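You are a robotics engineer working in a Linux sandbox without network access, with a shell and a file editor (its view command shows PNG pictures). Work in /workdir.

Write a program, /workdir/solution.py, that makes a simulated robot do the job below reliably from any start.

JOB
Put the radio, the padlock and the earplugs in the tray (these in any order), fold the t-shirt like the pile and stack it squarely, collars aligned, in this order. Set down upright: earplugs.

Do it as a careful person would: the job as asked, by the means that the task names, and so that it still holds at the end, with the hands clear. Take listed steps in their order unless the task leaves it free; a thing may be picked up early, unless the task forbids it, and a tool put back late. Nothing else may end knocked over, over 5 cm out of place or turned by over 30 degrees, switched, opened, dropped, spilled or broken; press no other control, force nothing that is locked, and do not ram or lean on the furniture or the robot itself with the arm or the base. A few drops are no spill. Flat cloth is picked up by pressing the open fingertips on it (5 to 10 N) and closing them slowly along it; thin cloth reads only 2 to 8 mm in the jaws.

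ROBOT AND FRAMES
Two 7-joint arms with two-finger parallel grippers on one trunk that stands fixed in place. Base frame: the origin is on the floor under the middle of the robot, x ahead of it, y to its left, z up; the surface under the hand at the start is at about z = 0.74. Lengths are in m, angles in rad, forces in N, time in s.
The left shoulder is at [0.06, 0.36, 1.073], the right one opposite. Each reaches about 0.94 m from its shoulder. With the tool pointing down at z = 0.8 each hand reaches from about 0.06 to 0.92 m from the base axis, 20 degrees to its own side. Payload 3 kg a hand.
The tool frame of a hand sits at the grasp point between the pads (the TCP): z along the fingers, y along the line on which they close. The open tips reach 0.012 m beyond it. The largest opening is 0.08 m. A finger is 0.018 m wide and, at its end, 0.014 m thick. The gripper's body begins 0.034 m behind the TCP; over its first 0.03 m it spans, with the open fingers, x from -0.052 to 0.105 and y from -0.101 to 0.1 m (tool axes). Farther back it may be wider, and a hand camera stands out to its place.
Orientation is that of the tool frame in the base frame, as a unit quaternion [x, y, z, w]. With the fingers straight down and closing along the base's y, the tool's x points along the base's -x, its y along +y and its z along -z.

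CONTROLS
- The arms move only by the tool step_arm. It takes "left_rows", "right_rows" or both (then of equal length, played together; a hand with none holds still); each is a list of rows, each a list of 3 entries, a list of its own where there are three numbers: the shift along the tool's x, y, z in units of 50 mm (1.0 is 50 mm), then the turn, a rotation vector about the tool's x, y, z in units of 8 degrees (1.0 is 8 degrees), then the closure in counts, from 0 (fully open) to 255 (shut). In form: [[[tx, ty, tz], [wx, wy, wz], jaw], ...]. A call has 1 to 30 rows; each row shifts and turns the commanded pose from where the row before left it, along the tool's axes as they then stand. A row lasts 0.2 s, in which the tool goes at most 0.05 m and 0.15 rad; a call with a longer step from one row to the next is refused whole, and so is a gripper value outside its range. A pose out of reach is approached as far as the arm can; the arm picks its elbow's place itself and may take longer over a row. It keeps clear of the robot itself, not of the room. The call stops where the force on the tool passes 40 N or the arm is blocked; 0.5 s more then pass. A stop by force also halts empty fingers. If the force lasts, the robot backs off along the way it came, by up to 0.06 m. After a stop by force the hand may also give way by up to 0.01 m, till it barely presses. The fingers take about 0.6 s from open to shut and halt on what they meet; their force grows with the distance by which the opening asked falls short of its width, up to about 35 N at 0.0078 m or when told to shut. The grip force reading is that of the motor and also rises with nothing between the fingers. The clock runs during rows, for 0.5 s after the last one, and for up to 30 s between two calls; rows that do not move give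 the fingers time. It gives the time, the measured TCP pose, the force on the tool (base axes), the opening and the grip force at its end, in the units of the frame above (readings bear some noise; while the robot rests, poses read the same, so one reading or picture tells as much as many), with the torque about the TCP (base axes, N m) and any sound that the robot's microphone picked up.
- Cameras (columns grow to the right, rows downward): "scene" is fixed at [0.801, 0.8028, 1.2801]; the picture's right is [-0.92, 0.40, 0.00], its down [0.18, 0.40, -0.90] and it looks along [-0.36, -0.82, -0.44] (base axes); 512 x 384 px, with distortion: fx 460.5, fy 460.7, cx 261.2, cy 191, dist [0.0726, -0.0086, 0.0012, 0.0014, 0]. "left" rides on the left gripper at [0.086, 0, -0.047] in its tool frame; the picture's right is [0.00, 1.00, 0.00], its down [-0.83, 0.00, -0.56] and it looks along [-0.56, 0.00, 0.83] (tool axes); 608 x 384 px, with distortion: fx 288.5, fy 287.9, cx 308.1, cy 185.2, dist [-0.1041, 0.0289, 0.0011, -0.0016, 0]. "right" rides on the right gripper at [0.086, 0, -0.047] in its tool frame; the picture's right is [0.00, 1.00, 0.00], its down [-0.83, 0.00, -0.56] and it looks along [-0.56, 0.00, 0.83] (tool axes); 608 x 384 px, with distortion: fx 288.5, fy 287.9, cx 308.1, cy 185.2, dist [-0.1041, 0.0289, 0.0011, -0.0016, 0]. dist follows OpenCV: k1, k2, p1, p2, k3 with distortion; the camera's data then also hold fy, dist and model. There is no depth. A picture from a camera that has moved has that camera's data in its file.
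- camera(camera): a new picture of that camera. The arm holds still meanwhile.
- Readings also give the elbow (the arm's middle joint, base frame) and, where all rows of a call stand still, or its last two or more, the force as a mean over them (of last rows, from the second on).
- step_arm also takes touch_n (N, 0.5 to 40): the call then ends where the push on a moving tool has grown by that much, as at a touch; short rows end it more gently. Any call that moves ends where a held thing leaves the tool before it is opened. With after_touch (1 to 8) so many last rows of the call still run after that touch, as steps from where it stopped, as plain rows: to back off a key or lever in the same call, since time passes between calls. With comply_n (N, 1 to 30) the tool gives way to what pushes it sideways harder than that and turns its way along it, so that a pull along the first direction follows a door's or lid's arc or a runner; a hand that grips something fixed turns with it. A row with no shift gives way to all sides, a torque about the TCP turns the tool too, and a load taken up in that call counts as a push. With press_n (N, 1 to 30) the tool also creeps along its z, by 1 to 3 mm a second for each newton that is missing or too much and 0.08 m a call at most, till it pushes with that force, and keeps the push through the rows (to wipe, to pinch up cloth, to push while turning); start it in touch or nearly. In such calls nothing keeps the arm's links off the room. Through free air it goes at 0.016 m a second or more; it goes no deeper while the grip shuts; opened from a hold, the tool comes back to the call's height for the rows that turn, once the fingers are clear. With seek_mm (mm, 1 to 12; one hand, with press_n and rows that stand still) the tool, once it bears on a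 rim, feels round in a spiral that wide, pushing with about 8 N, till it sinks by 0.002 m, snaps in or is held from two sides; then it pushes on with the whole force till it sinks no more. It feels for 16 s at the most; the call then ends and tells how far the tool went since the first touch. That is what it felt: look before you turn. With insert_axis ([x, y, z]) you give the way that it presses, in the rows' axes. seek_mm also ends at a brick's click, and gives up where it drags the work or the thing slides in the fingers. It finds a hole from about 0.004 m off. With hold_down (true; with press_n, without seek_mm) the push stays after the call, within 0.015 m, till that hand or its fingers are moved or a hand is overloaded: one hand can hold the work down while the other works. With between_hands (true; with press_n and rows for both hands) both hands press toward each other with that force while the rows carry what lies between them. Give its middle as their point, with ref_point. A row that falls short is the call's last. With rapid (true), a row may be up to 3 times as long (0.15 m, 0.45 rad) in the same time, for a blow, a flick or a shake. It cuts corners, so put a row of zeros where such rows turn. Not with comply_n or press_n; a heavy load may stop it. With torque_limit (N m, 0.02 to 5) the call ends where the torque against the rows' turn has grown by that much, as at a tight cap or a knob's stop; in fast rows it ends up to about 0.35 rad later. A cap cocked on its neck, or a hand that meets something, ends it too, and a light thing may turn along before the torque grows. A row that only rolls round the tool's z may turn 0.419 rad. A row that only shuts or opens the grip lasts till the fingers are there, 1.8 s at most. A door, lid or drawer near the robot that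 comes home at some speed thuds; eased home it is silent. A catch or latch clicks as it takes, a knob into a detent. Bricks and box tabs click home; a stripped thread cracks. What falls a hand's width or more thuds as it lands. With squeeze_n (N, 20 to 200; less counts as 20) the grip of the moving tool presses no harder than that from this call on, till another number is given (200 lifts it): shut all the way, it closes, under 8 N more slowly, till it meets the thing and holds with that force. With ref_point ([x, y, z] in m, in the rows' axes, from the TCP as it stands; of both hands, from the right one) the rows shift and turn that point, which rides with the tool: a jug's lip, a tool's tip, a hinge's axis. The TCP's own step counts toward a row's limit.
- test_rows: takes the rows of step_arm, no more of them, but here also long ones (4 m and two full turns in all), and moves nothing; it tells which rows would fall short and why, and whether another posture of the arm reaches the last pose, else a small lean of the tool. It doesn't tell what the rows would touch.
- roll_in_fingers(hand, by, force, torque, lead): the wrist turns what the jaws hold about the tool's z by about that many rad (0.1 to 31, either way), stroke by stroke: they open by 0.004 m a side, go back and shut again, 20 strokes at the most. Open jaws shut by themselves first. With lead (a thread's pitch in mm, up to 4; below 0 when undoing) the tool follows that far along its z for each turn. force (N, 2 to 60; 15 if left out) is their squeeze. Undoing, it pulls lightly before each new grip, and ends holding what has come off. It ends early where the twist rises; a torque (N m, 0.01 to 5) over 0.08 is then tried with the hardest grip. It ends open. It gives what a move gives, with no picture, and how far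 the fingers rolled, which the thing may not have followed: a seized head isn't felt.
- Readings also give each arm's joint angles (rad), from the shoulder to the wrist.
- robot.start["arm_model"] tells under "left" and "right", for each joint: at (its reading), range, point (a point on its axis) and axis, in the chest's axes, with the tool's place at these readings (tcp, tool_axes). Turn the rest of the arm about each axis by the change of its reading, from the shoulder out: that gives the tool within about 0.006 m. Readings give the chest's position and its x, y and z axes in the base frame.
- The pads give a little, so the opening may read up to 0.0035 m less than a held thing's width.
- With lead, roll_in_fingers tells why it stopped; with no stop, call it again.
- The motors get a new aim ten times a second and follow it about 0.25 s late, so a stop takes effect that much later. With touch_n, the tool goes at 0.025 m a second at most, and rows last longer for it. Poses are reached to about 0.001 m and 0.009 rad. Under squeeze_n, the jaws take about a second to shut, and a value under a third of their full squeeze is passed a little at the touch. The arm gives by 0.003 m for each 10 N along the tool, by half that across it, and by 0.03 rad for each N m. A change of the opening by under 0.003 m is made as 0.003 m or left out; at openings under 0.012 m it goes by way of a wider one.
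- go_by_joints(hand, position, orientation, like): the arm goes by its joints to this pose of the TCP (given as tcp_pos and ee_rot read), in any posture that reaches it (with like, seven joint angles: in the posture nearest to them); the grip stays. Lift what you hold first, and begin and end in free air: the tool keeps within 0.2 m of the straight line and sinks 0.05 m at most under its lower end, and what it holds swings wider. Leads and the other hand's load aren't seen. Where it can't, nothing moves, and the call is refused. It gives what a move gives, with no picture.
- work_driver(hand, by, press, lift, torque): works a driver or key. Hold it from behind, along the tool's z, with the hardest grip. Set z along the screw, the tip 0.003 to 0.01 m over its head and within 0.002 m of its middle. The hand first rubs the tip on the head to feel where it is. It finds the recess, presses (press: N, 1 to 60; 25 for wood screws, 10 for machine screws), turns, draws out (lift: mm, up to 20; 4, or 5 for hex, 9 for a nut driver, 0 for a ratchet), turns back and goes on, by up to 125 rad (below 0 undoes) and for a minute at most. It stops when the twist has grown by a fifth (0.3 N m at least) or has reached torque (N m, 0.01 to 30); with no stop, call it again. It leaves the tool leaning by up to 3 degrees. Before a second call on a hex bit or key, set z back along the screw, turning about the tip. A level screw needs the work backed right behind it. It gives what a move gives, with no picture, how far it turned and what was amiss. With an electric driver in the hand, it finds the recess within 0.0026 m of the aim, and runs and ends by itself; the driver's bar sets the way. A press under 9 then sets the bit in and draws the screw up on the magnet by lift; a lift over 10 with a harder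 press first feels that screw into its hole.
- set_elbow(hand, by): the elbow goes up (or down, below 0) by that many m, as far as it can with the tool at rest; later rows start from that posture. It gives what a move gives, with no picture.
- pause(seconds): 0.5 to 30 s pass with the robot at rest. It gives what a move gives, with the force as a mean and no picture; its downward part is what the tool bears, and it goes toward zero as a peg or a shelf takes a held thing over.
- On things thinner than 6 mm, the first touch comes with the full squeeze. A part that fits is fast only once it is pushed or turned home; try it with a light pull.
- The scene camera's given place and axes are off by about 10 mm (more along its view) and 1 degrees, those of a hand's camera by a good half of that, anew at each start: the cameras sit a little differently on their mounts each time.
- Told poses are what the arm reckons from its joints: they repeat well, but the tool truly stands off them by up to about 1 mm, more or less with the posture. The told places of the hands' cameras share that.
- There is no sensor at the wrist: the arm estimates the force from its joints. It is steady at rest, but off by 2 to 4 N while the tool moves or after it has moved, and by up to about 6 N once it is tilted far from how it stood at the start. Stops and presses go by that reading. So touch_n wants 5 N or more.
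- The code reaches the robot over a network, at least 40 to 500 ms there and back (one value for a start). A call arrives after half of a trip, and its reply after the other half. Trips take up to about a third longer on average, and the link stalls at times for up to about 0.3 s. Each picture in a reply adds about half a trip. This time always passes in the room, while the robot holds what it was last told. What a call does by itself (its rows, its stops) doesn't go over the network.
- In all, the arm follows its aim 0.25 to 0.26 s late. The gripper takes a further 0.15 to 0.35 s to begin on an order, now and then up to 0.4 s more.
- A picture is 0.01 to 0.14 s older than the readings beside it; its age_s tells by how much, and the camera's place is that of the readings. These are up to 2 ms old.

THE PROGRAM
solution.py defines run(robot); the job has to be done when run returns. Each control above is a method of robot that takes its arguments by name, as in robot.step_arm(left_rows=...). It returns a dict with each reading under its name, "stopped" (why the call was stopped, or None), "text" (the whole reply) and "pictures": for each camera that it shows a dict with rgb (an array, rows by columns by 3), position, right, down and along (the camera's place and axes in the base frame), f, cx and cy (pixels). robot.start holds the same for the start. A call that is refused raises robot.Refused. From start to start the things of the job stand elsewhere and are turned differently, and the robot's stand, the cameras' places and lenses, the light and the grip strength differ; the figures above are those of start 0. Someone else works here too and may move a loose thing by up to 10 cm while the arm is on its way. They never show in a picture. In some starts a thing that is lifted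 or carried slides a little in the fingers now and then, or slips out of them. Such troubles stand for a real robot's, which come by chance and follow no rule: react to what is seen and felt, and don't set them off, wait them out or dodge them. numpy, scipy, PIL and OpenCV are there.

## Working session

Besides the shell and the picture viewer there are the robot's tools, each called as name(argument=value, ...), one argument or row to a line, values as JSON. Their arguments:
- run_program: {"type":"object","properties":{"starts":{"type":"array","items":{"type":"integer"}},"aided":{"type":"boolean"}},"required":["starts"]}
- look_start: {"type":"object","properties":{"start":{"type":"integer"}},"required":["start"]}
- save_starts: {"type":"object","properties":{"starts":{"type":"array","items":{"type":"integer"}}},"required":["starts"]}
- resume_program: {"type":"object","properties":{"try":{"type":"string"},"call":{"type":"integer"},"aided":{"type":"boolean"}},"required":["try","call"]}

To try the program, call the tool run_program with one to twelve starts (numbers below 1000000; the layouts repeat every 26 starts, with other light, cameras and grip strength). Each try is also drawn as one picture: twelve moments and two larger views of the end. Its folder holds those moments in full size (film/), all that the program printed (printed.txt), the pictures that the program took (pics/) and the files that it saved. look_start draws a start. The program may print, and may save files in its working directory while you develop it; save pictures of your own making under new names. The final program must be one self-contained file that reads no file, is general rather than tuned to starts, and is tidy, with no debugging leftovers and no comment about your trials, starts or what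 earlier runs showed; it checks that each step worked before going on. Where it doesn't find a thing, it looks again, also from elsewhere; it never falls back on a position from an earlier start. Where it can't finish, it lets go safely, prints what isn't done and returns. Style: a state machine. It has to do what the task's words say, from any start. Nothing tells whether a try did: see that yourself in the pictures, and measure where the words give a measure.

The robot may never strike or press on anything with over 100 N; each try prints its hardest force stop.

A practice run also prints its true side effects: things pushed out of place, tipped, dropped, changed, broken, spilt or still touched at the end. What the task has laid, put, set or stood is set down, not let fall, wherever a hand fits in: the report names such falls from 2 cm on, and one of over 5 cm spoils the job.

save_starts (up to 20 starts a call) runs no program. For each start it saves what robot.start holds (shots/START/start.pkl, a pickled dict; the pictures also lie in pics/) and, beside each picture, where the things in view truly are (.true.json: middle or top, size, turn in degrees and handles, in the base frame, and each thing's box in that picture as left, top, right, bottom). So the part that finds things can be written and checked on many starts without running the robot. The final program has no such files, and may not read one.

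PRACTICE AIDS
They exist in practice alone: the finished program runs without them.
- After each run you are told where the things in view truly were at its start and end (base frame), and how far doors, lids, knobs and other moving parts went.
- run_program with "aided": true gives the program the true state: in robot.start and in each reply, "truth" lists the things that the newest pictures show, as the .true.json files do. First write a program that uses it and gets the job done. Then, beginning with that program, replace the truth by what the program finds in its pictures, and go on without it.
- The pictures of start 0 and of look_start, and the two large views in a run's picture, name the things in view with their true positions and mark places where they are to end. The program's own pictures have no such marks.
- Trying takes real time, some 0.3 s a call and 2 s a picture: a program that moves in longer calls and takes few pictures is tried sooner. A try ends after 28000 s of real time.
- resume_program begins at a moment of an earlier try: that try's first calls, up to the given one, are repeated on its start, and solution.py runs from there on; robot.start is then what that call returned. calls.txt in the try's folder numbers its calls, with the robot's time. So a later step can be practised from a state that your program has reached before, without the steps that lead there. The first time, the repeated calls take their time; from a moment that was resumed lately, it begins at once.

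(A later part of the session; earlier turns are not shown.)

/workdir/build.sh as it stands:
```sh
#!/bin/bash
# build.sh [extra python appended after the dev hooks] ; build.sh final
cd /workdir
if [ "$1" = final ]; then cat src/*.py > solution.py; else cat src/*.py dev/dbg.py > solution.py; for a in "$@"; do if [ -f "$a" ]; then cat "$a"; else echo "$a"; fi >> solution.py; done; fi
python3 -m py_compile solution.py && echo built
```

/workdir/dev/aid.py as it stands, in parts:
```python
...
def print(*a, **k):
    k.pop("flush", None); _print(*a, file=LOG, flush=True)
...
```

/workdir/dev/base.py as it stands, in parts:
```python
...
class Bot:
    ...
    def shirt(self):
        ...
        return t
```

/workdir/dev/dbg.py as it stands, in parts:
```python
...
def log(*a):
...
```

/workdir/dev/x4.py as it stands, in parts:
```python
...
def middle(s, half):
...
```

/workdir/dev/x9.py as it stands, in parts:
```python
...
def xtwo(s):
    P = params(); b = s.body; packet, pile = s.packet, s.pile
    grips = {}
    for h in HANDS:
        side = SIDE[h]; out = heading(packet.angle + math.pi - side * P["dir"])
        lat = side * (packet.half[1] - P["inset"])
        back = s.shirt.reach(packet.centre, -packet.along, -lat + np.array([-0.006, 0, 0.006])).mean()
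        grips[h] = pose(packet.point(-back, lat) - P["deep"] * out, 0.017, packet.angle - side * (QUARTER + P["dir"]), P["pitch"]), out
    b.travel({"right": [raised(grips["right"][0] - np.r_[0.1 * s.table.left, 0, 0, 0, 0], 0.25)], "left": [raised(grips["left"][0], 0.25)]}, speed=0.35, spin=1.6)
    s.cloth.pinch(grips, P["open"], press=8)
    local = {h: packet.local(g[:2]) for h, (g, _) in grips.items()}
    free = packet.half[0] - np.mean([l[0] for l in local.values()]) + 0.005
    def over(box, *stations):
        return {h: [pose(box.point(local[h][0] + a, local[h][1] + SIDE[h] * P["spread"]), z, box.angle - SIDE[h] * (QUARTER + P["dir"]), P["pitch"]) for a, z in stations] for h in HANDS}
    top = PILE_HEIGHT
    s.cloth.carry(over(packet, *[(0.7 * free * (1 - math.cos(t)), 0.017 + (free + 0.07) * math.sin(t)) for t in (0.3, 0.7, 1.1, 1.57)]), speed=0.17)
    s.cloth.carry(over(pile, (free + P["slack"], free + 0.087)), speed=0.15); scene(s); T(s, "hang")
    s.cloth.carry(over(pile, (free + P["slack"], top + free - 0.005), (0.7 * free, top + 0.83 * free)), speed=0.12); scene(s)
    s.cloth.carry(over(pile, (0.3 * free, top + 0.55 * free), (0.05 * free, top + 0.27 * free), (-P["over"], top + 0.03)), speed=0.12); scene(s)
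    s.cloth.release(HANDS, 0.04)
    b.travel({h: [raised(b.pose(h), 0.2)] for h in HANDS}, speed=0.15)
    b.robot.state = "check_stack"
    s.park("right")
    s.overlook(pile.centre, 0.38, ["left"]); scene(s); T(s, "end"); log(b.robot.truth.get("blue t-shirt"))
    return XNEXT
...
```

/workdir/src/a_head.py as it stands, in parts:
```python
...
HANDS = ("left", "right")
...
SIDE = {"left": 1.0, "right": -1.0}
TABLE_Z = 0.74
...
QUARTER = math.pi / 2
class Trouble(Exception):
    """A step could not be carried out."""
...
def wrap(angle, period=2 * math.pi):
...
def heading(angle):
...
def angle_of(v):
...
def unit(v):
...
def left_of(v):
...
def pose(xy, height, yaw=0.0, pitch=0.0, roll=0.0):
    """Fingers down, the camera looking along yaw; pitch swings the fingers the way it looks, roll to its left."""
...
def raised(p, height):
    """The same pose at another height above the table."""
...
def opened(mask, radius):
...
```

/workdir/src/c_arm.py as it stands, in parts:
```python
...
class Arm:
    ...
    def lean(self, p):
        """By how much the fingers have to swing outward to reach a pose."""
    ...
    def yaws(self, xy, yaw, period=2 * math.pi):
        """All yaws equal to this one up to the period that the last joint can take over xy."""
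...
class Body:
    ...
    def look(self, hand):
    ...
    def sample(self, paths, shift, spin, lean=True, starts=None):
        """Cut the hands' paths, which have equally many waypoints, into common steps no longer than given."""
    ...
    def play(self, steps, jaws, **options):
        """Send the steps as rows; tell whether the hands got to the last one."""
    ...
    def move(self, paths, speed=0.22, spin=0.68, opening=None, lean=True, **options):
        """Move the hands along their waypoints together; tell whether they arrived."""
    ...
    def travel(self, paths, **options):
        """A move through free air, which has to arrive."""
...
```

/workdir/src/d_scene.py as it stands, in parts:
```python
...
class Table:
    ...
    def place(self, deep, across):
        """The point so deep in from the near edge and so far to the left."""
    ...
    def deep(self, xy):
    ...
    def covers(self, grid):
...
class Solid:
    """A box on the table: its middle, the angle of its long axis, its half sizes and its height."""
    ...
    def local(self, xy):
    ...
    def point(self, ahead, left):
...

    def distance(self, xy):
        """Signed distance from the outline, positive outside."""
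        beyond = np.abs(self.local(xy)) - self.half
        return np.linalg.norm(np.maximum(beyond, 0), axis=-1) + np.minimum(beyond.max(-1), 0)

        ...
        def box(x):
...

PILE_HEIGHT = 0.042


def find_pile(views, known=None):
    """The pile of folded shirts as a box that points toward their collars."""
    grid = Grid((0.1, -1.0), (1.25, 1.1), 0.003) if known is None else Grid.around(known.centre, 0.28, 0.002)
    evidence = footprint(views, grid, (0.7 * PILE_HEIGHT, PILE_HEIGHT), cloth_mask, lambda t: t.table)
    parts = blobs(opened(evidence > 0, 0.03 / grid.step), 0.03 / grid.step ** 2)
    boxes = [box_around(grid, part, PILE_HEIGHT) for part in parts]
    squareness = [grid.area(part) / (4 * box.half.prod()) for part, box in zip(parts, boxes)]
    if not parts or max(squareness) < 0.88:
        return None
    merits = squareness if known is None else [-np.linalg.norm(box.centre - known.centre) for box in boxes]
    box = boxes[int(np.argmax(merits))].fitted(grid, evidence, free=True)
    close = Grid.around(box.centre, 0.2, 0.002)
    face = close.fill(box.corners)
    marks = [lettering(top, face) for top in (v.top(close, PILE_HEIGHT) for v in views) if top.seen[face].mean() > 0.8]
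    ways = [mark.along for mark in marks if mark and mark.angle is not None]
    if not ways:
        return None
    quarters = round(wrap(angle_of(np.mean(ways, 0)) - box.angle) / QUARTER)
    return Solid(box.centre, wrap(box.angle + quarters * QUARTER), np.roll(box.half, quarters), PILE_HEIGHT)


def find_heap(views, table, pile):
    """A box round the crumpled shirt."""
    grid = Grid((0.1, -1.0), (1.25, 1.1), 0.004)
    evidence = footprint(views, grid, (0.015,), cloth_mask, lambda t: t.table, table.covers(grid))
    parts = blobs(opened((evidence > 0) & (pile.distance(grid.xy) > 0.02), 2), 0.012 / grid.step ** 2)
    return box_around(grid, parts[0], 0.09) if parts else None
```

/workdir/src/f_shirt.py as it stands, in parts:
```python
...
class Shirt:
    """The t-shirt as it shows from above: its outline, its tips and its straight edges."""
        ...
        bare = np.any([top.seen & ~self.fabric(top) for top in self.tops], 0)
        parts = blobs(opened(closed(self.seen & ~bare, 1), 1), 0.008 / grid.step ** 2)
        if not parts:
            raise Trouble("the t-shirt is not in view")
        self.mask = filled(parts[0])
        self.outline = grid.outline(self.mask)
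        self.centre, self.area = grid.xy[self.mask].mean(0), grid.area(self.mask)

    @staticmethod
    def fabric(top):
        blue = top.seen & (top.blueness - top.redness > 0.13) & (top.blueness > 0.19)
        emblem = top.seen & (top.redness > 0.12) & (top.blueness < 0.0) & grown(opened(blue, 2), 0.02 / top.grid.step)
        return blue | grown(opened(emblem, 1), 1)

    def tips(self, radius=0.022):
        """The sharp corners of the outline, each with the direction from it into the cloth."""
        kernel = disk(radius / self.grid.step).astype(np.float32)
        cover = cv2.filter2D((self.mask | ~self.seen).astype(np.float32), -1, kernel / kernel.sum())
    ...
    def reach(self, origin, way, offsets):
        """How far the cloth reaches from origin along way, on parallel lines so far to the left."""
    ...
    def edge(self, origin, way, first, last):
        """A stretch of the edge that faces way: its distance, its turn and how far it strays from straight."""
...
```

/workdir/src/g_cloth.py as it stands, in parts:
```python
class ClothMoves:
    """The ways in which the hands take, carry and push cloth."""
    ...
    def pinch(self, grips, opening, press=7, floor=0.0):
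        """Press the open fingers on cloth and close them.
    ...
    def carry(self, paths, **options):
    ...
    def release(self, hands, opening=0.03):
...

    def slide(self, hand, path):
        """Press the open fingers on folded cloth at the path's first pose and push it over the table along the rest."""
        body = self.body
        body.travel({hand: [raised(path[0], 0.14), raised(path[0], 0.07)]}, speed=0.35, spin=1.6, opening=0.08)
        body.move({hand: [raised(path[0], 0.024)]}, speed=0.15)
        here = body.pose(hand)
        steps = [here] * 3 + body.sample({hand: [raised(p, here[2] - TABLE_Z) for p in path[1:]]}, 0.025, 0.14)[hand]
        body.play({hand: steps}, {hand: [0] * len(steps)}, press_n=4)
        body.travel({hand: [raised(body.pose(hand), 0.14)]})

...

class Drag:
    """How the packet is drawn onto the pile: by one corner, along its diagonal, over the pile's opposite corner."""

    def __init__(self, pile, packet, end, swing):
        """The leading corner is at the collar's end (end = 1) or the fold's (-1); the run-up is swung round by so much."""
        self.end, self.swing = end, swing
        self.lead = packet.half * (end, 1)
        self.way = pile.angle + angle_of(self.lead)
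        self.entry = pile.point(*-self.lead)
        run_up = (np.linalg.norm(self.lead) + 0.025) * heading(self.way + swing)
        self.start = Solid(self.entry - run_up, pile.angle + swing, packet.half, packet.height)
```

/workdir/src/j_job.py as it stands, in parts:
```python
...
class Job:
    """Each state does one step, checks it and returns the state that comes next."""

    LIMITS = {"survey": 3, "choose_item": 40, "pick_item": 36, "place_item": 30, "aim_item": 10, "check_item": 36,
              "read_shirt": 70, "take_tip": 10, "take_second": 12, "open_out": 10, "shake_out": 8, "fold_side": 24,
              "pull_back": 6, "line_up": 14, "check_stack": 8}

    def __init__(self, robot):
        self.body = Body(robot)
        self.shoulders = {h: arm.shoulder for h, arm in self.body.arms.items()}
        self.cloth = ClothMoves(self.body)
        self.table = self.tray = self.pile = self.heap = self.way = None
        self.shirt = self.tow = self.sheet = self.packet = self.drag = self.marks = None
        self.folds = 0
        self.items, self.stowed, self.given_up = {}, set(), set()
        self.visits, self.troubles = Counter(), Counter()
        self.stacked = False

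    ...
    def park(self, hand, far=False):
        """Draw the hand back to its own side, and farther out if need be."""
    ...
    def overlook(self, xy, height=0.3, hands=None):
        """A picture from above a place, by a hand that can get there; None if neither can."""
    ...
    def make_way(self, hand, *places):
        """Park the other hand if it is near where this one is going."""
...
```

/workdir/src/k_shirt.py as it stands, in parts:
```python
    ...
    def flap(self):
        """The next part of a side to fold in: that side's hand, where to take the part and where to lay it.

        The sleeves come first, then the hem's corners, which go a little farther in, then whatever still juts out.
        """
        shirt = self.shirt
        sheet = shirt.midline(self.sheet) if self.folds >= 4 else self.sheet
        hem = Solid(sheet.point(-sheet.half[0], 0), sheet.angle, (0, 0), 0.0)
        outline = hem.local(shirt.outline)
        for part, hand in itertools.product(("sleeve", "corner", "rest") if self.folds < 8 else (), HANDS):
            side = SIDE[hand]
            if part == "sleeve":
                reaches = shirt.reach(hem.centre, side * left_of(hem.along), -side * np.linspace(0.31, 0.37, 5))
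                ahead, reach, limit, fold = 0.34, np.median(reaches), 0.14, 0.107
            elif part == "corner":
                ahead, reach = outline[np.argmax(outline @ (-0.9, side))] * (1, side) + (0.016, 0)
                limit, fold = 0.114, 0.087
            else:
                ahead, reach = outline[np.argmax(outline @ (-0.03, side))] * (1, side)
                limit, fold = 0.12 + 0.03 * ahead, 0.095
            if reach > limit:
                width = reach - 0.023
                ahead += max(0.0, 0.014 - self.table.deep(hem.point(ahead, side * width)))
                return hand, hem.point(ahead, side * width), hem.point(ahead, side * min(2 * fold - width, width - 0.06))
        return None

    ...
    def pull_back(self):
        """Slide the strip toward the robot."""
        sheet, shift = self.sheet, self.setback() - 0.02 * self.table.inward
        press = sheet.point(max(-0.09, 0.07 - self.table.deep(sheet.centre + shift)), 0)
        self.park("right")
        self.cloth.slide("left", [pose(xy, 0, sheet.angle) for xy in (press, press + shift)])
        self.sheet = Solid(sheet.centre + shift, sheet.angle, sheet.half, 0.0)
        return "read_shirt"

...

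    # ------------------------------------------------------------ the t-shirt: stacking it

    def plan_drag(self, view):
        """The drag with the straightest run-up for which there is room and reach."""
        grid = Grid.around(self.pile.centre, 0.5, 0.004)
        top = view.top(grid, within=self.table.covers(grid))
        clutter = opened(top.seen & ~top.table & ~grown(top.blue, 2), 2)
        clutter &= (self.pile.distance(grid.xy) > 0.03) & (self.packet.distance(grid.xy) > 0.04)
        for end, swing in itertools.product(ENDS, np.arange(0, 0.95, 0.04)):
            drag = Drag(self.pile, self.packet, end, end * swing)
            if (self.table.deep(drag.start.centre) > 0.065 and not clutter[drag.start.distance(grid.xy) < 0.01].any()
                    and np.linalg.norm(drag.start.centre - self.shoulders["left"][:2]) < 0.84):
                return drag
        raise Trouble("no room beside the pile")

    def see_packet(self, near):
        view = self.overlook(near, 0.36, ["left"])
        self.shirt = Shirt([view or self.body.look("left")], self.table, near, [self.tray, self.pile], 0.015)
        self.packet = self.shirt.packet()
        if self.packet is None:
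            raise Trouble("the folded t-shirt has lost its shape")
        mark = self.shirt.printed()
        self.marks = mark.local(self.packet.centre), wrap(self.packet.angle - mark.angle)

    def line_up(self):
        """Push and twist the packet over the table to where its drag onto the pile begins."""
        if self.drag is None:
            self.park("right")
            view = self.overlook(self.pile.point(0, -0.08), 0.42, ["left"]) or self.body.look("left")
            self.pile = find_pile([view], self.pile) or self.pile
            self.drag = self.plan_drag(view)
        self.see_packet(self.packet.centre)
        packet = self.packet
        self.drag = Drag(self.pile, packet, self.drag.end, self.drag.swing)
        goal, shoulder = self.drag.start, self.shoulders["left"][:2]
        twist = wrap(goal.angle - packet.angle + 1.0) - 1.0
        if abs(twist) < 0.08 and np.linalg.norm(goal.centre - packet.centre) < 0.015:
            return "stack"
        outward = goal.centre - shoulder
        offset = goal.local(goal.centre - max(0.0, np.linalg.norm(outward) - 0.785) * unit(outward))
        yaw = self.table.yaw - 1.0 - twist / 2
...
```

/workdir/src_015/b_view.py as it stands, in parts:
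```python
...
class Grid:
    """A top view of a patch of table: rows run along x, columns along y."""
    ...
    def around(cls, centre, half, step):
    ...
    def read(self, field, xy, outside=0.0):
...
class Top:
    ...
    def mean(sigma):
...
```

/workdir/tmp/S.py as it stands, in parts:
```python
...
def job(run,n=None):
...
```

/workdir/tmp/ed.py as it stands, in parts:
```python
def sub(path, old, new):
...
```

View /workdir/tmp/a.png

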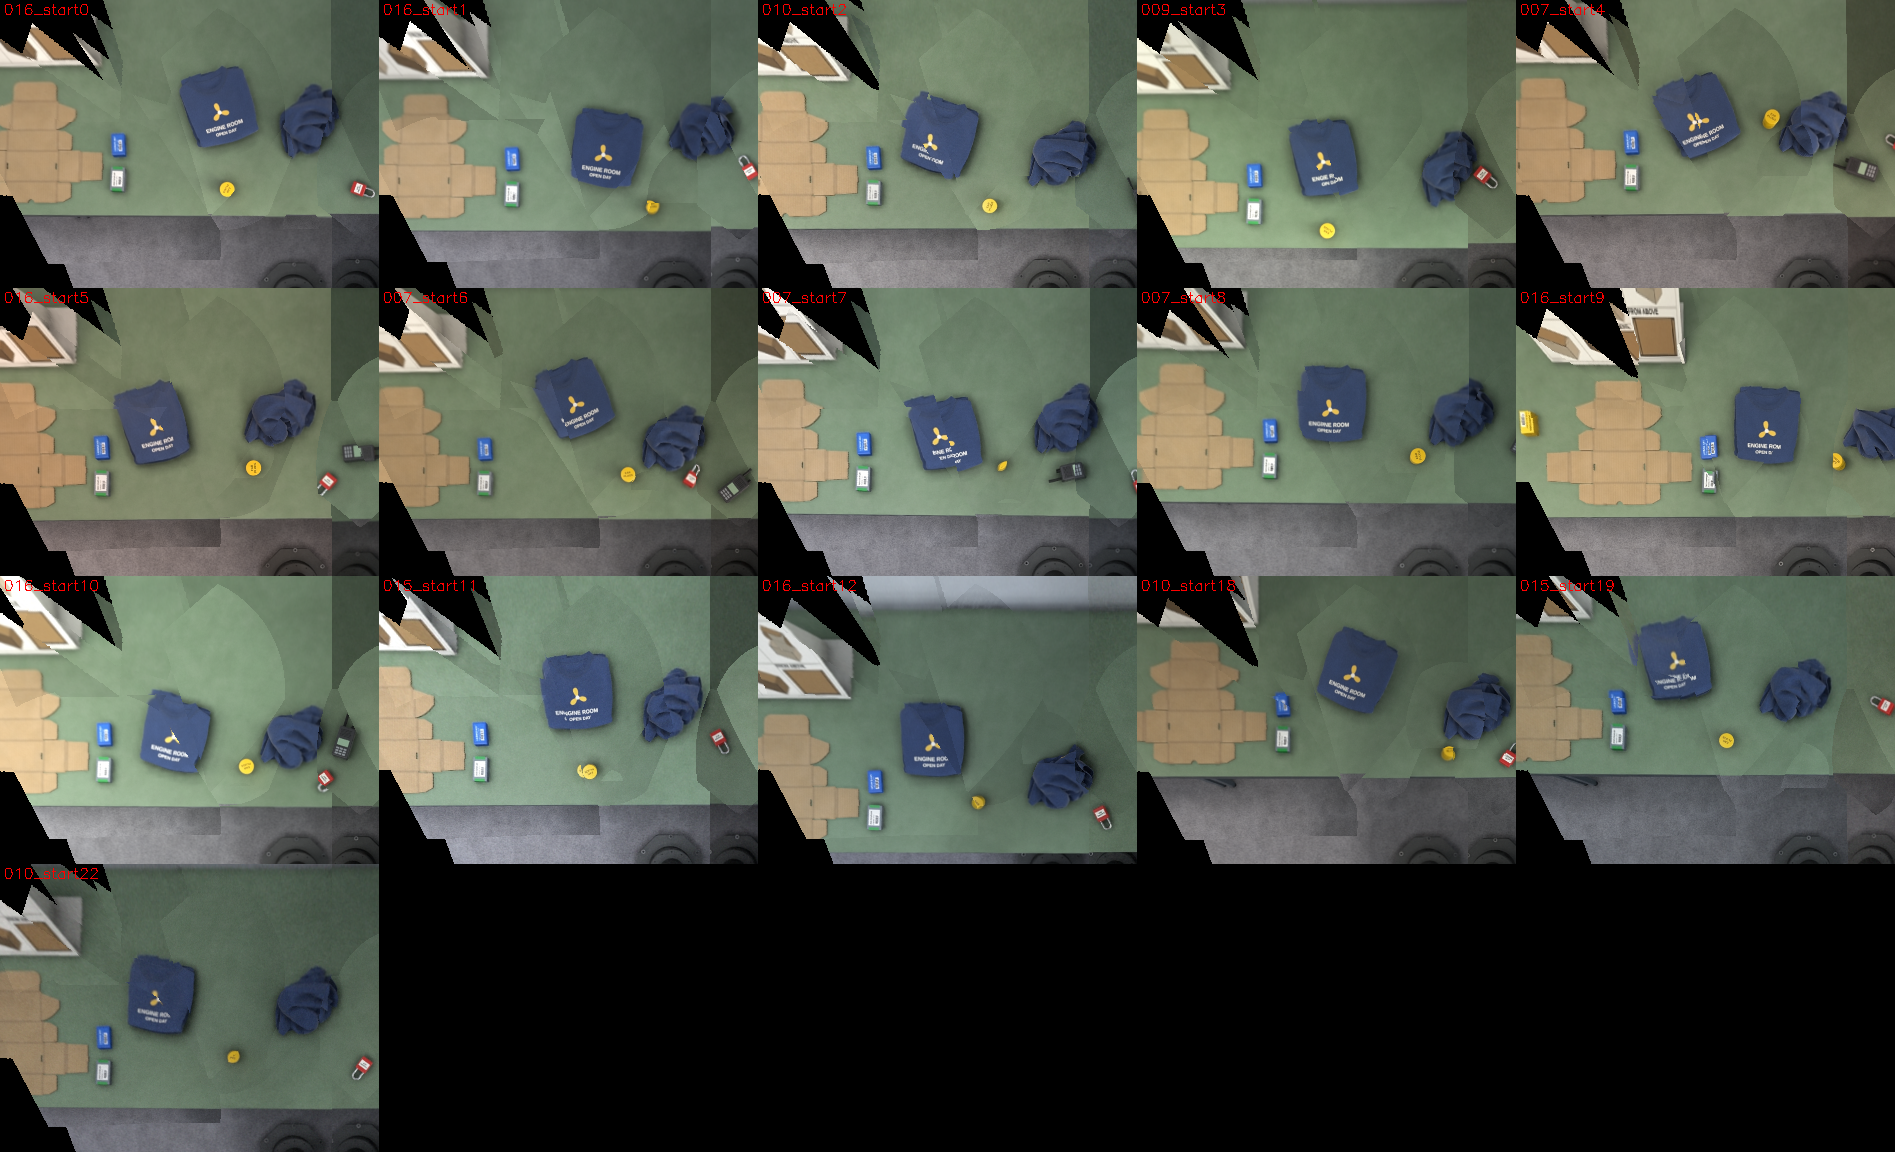

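```bash
cd /workdir; export PYTHONPATH=$PYTHONPATH:tmp; cat tmp/ed.py; rm -rf src_036; cp -r src src_036; python3 - <<'EOF'
from ed import *
import re
k=open(K).read()
k=k[:k.index("    # ------------------------------------------------------------ the t-shirt: stacking it")]
k+='''    # ------------------------------------------------------------ the t-shirt: stacking it

    @staticmethod
    def astride(box, ahead, height):
        """Poses for both hands, facing each other across the axis of the packet or the pile."""
        return {h: pose(box.point(ahead, SIDE[h] * 0.078), height, box.angle - SIDE[h] * QUARTER, 0.12) for h in HANDS}

    def strain(self, poses):
        return max(self.body.arms[h].lean(p) for h, p in poses.items())

    def station(self, pile, margin):
        """Where the packet has to lie for both hands to draw it onto a pile that stands so; None if they cannot."""
        table = self.table
        across = table.across(pile.corners).min() - 0.15 - margin
        station = Solid(table.place(table.deep(pile.corners).max() + 0.03, across), table.yaw, self.packet.half, 0.03)
        roomy = across > table.across(self.tray.corners).max() + 0.17 + margin / 2
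        reached = (self.strain(self.astride(station, margin - 0.1, 0.02)) < 0.03
                   and self.strain(self.astride(pile, 0.135 + margin, 0.15)) < 0.5)
        return station if roomy and reached else None

    def berth(self, view):
        """The nearest place at which both hands reach over the pile and to which it can be pushed; or None."""
        pile, table = self.pile, self.table
        if self.station(pile, 0.0):
            return pile
        grid = Grid.around(pile.centre, 0.3, 0.003)
        top = view.top(grid)
        clutter = grid.xy[opened(top.seen & ~top.table, 3) & (pile.distance(grid.xy) > 0.03) & table.covers(grid)]
        ways = [heading(table.yaw + a) for a in np.radians(np.arange(180, 281, 5))]
        ways = [way for way in ways if self.cloth.can_shove(pile, way, clutter)]
        for length, way in itertools.product(np.arange(0.03, 0.5, 0.01), ways):
            moved = pile.shifted(length * way)
            if table.deep(moved.centre) > 0.1 and self.station(moved, 0.02):
                return moved
        return None

    def see_pile(self, height=PILE_HEIGHT):
        view = self.overlook(self.pile.centre, 0.38, ["left"]) or self.body.look("left")
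        pile = find_pile([view], self.pile, height)
        if pile is None:
            raise Trouble("the pile does not show as it should")
        self.pile = pile
        return view

    def see_packet(self):
        view = self.overlook(self.packet.centre, 0.36, ["left"]) or self.body.look("left")
        self.shirt = Shirt([view], self.table, self.packet.centre, [self.tray, self.pile], 0.015)
        self.packet = self.shirt.packet()
        if self.packet is None:
            raise Trouble("the folded t-shirt has lost its shape")

    def line_up(self):
        """Choose the next move that brings the pile within reach of both hands and the packet beside it."""
        self.park("right")
        berth = self.berth(self.see_pile())
        self.home = self.home or self.pile
        if berth is None:
            return "pull_pile"
        self.see_packet()
        station = self.station(berth, 0.02) or self.station(berth, 0.0)
        offset, twist = station.local(self.packet.centre), wrap(station.angle - self.packet.angle)
        if (abs(twist) > 0.2 or not -0.02 < offset[0] < 0.04 or not -0.03 < offset[1] < 0.025
                or self.strain(self.astride(self.packet, -0.105, 0.02)) > 0.05):
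            self.goal = station
            return "slide_packet"
        self.goal = berth
        return "stack" if berth is self.pile else "push_pile"

    def slide_packet(self):
        """Twist the packet round, so that its collar points away, and slide it to its station."""
        packet, goal = self.packet, self.goal
        hand = min(HANDS, key=lambda h: np.linalg.norm(self.shoulders[h][:2] - goal.centre))
        outward = goal.centre - self.shoulders[hand][:2]
        offset = goal.local(goal.centre - max(0.0, np.linalg.norm(outward) - 0.765) * unit(outward))
        twist = wrap(goal.angle - packet.angle)
        yaw = angle_of(outward) - SIDE[hand] * 0.8 - twist / 2
        pivot = packet.centre + max(0.0, 0.17 - self.table.deep(packet.centre)) * self.table.inward
        turning = [pose(pivot, 0, yaw), pose(pivot, 0, yaw + twist)] if abs(twist) > 0.8 else []
        self.make_way(hand, packet.centre, goal.centre)
        self.cloth.slide(hand, [pose(packet.point(*offset), 0, yaw), *turning,
                                pose(goal.point(*offset) + 0.04 * (goal.centre - packet.centre), 0, yaw + 1.03 * twist)])
        self.packet = goal
        return "line_up"

    def pull_pile(self):
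        """Draw a pile whose far side is out of reach nearer by pressing on its top, along which the fingers slip."""
        outward = self.pile.centre - self.shoulders["left"][:2]
        way, yaw = -unit(outward), angle_of(outward)
        press = self.pile.centre + max(-0.02, np.linalg.norm(outward) - 0.79) * way
        self.cloth.slide("left", [pose(xy, 0, yaw) for xy in (press, press + 0.11 * way)], 0.056, 8, 0.02)
        self.pile = self.pile.shifted(0.06 * way)
        return "line_up"

    def push_pile(self):
        self.pile = self.cloth.shove(self.pile, self.goal.centre - self.pile.centre)
        return "line_up"

    def stack(self):
        """Lift the packet by its fold, with its open end trailing, and draw it onto the pile over the far edge."""
        packet, pile, grips = self.packet, self.pile, {}
        for hand, grip in self.astride(packet, 0.0, 0.017).items():
            fold = self.shirt.reach(grip[:2], -packet.along, (-0.006, 0, 0.006)).mean()
            grips[hand] = grip - np.r_[(fold - 0.025) * packet.along, 0, 0, 0, 0], -packet.along
        self.body.travel({h: [raised(p, 0.25) + np.r_[SIDE[h] * 0.04 * self.table.left, 0, 0, 0, 0]]
                          for h, (p, _) in grips.items()}, speed=0.35, spin=1.6)
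        self.cloth.pinch(grips, 0.035, press=8)

        def over(box, *stations):
            return {h: [self.astride(box, packet.local(grips[h][0][:2])[0] + ahead, height)[h]
                        + np.r_[SIDE[h] * 0.003 * left_of(box.along), 0, 0, 0, 0] for ahead, height in stations]
                    for h in HANDS}

        self.cloth.carry(over(packet, (0.01, 0.068), (0.035, 0.12), (0.07, 0.15)), speed=0.15)
        self.cloth.carry(over(pile, (0.225, 0.15)), speed=0.15)
        self.cloth.carry(over(pile, (0.13, 0.16), (0.05, 0.15), (0.008, 0.1), (-0.02, 0.072)), speed=0.12)
        self.cloth.release(HANDS, 0.04)
        self.body.travel({h: [raised(self.body.pose(h), 0.2)] for h in HANDS}, speed=0.15)
        return "check_stack"

    def check_stack(self):
        """See whether the t-shirt covers the pile squarely, with its collar the same way."""
        under = self.pile
        self.park("right")
        self.see_pile(STACK_HEIGHT)
        overlap = np.abs(under.local(self.pile.corners)).max(0) - under.half
        self.stacked = overlap.max() < 0.033 and abs(wrap(self.pile.angle - under.angle)) < 0.2
        return "return_pile"

    def return_pile(self):
        """Push the stack back to where the pile stood."""
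        shift = self.home.centre - self.pile.centre
        if np.linalg.norm(shift) < 0.022:
            return "finish"
        self.pile = self.cloth.shove(self.pile, shift, tall=True)
        self.see_pile(STACK_HEIGHT)
        return "return_pile"
'''
k=k.replace("0.14, 0.107","0.14, 0.1").replace("0.114, 0.087","0.114, 0.085").replace("0.03 * ahead, 0.095","0.03 * ahead, 0.092")
open(K,'w').write(k)
g=open(G).read()
g=g[:g.index("\n\nclass Drag:")]
a=g.index("    def slide("); b=g.index("    @staticmethod\n    def arc")
g=g[:a]+'''    def slide(self, hand, path, height=0.024, press=4, speed=0.125):
        """Press the open fingers on folded cloth at the path's first pose and push it over the table along the rest."""
        body = self.body
        body.travel({hand: [raised(path[0], height + 0.116), raised(path[0], height + 0.046)]},
                    speed=0.35, spin=1.6, opening=0.08)
        body.move({hand: [raised(path[0], height)]}, speed=0.15)
        here = body.pose(hand)
        steps = [here] * 3 + body.sample({hand: [raised(p, here[2] - TABLE_Z) for p in path[1:]]}, 0.2 * speed, 0.14)[hand]
        body.play({hand: steps}, {hand: [0] * len(steps)}, press_n=press)
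        body.travel({hand: [raised(body.pose(hand), height + 0.116)]})

    def pusher(self, pile, way, tall=False):
        """The left hand's pose in which its open fingers touch the pile either side of the line through its middle.

        At a tall stack the hand leans back, so that only the fingertips meet it.
        """
        def entry(offset):
            line = pile.centre + offset * left_of(way) - np.arange(0, 0.25, 0.001)[:, None] * way
            return line[np.argmax(pile.distance(line) > 0)]

        left, right = min(((entry(d), entry(-d)) for d in np.arange(0.02, 0.042, 0.002)),
                          key=lambda ends: abs(np.linalg.norm(ends[0] - ends[1]) - 0.08))
        normal = -left_of(unit(left - right))
        touch, arm = (left + right) / 2 - 0.01 * normal, self.body.arms["left"]
        yaw = min(arm.yaws(touch, angle_of(normal) + tall * math.pi), key=abs, default=None)
        if yaw is None:
            return pose(touch, 0.02, min(arm.yaws(touch, angle_of(normal), math.pi), key=abs), 0.35 * tall)
        poses = [pose(touch, 0.02, yaw, pitch) for pitch in ((-0.55,) if tall else (0.0, -0.08, -0.16))]
        return next((p for p in poses if arm.lean(p - np.r_[0.03 * way, 0, 0, 0, 0]) == 0), poses[-1])

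    def can_shove(self, pile, way, clutter):
        """Whether the left hand reaches behind the pile, with its fingers clear of these points."""
        start = self.pusher(pile, way) - np.r_[0.03 * way, 0, 0, 0, 0]
        fingers = Solid(start[:2], start[3], (0.009, 0.054), 0.0)
        return self.body.arms["left"].lean(start) < 0.03 and fingers.distance(clutter).min(initial=1.0) > 0.012

    def shove(self, pile, shift, tall=False):
        """Push the pile over the table with the left hand; tell where it should stand now."""
        body, way = self.body, unit(shift)
        touch, back = self.pusher(pile, way, tall), np.r_[0.03 * way, 0, 0, 0, 0]
        body.travel({"left": [raised(touch - back, 0.2), raised(touch - back, 0.09)]}, speed=0.35, spin=1.6, opening=0.08)
        body.move({"left": [raised(touch - back, 0.055)]}, speed=0.12)
        if body.move({"left": [touch - back]}, touch_n=8):
            body.move({"left": [touch + np.r_[shift, 0, 0, 0, 0]]}, speed=0.07)
        here = body.pose("left")
        body.travel({"left": [here - back, raised(here - back, 0.17)]})
        return pile.shifted(max(0.0, (here - touch)[:2] @ way) * way)

'''+g[b:]
open(G,'w').write(g)
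sub(D,'''    def distance(self, xy):
        """Signed distance from the outline''','''    def shifted(self, shift):
        return Solid(self.centre + shift, self.angle, self.half, self.height)

    def distance(self, xy):
        """Signed distance from the outline''')
sub(D,"PILE_HEIGHT = 0.042","PILE_HEIGHT, STACK_HEIGHT = 0.042, 0.062")
sub(D,"def find_pile(views, known=None):","def find_pile(views, known=None, height=PILE_HEIGHT):")
d=open(D).read(); a=d.index("def find_pile"); b=d.index("def find_heap"); body=d[a:b]
head,rest=body.split("\n",1)
rest=rest.replace("(0.7 * PILE_HEIGHT, PILE_HEIGHT)","(height - 0.013, height)").replace("PILE_HEIGHT","height")
open(D,'w').write(d[:a]+head+"\n"+rest+d[b:])
sub(J,"self.packet = self.drag = self.marks = None","self.packet = self.home = self.goal = None")
sub(J,'"pull_back": 6, "line_up": 14, "check_stack": 8}','"pull_back": 6, "line_up": 24, "slide_packet": 9, "push_pile": 6, "return_pile": 6}')
sub(K,"self.sheet = Solid(sheet.centre + shift, sheet.angle, sheet.half, 0.0)","self.sheet = sheet.shifted(shift)")
EOF
cat > dev/t.py <<'EOF'

def T(s, tag=""):
    t = s.body.robot.truth.get("blue t-shirt")
    if t and s.table:
        K = np.array(t["own_corners"] + [t["neck"]])
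        log("   SHIRT", tag, np.c_[K[:, :2], K[:, 2] - TABLE_Z].round(3).tolist(), "open", t["lies_open"], "top", t["top_z"], "c", t["centre"][:2], "PILE", [(x["centre"][:2], x["yaw"]) for k, x in sorted(s.body.robot.truth.items()) if k.startswith("folded")])
_step2 = Job.step
def step2_(s, state):
    nxt = _step2(s, state)
    B = lambda b: b and (b.centre.round(3), (2 * b.half).round(3), round(b.angle, 3))
    if state in ("read_shirt", "line_up", "check_stack", "return_pile"):
        T(s, "-> " + nxt)
        log("   area", s.shirt and round(s.shirt.area, 4), "sheet", B(s.sheet), "packet", B(s.packet), "pile", B(s.pile), "goal", B(getattr(s, "goal", None)), s.stacked)
    if state == "read_shirt" and nxt == "take_tip" and s.visits["take_second"] >= MAXTIP: return "finish"
    if nxt == "shake_out" and s.visits["shake_out"] >= MAXSHAKE: return "finish"
    if nxt == "line_up" and s.visits["line_up"] >= 9: return "finish"
    if nxt == "read_shirt" and s.visits["read_shirt"] >= MAXREAD: return "finish"
    return nxt
Job.step = step2_
MAXTIP, MAXSHAKE, MAXREAD = 1, 2, 15
Job.home = Job.goal = None
EOF
./build.sh dev/t.py; cat tmp/L.py; cat > tmp/p1.py <<'EOF'
from S import *
P={0:(0.78,0.33,18),1:(0.65,0.30,-8),2:(0.69,0.45,-16),3:(0.62,0.42,12),4:(0.75,0.44,26),5:(0.69,0.53,16),6:(0.78,0.41,25),7:(0.66,0.43,15),8:(0.75,0.40,0),9:(0.68,0.22,-2),10:(0.62,0.47,-13),11:(0.76,0.39,7),12:(0.60,0.47,2),13:(0.58,0.47,7),15:(0.77,0.47,6),17:(0.54,0.47,2),18:(0.82,0.32,-22),19:(0.85,0.52,14),20:(0.64,0.31,-4),24:(0.70,0.41,-10),25:(0.54,0.31,13)}
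edges={0:.44,4:.44,8:.44,15:.44,18:.49,19:.49,3:.34,16:.34,22:.34,25:.29,12:.24,17:.24}
np.set_printoptions(precision=3,suppress=True)
j=job('031_start1',168); j.cloth=ClothMoves(j.body)
class FV:
    def top(s,g):
        o=type('x',(),{})(); o.seen=np.zeros(g.shape,bool); o.table=o.seen; return o
for s,(x,y,a) in P.items():
    j.table.edge=edges.get(s,.39); j.tray=Solid((j.table.edge+0.3,-0.4-{0:.0,1:.05,18:.05,20:.05,25:.05,9:.2}.get(s,0)),0,(0.105,0.095),0.04)
    j.pile=Solid((x,y),math.radians(a),(0.114,0.103),0.042); t=time.time()
    for pulls in range(5):
        b=j.berth(FV())
        if b: break
        j.pile=j.pile.shifted(-0.06*unit(j.pile.centre-(0.06,0.36)))
    if not b: print(s,'none'); continue
    st=j.station(b,0.02) or j.station(b,0); sh=b.centre-j.pile.centre; back=np.array((x,y))-b.centre
    print(s,'pulls',pulls,'berth',b.centre,'len',round(np.linalg.norm(sh),2),'dir',round(math.degrees(angle_of(sh))%360),'station',st.centre,'push',j.cloth.pusher(j.pile,unit(sh))[3:5] if sh.any() else None,'back',j.cloth.pusher(b,unit(back),True)[3:5] if back.any() else None,round(time.time()-t,1))
EOF
python3 tmp/p1.py
```

```text
def sub(path, old, new):
    s=open(path).read(); assert s.count(old)==1,(path,old,s.count(old)); open(path,'w').write(s.replace(old,new))
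def between(path, a, b, new):
    s=open(path).read(); i=s.index(a); j=s.index(b,i) if b else len(s); open(path,'w').write(s[:i]+new+s[j:])
J='src/j_job.py';K='src/k_shirt.py';G='src/g_cloth.py';F='src/f_shirt.py';A='src/a_head.py';C='src/c_arm.py';D='src/d_scene.py';B='src/b_view.py';I='src/e_items.py'
built
import glob,pickle,sys,os
sys.path.insert(0,'/workdir/tmp')
from mont import mont
exec(''.join(open(f).read() for f in sorted(glob.glob('/workdir/src/*.py'))))
np.set_printoptions(precision=3,suppress=True,linewidth=170)
TR=pickle.load(open('/workdir/tmp/truth.pkl','rb'))
def toprgb(v,g,h=0.0,gain=1.0):
    p=v.project(np.dstack([g.xy,np.full(g.shape,TABLE_Z+h)])).astype(np.float32)
    m=cv2.remap(v.rgb,p,None,cv2.INTER_LINEAR)[...,::-1]
    return cv2.convertScaleAbs(np.ascontiguousarray(m[::-1,::-1]),alpha=gain)
def px(g,xy):
    c=g.cell(np.asarray(xy)[...,:2]);return np.stack([g.shape[1]-1-c[...,1],g.shape[0]-1-c[...,0]],-1).round().astype(np.int32)
def dot(im,g,xy,col=(0,0,255),r=3):
    for p in px(g,xy).reshape(-1,2): cv2.circle(im,tuple(map(int,p)),r,col,-1)
def poly(im,g,xy,col=(0,255,255),closed_=True): cv2.polylines(im,[px(g,xy)],closed_,col,1)Traceback (most recent call last):
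  File "/workdir/tmp/p1.py", line 5, in <module>
    j=job('031_start1',168); j.cloth=ClothMoves(j.body)
  File "/workdir/tmp/S.py", line 28, in job
    return unplain(pickle.loads(zlib.decompress(open(f,'rb').read()))[1])
  File "/workdir/tmp/S.py", line 19, in unplain
    d = {k: unplain(v) for k, v in o.items() if k != "__class__"}
            ~~~~~~~^^^
  File "/workdir/tmp/S.py", line 21, in unplain
    x = object.__new__(globals()[o["__class__"]]); x.__dict__.update(d); return x
                       ~~~~~~~~~^^^^^^^^^^^^^^^^
KeyError: 'Drag'
```

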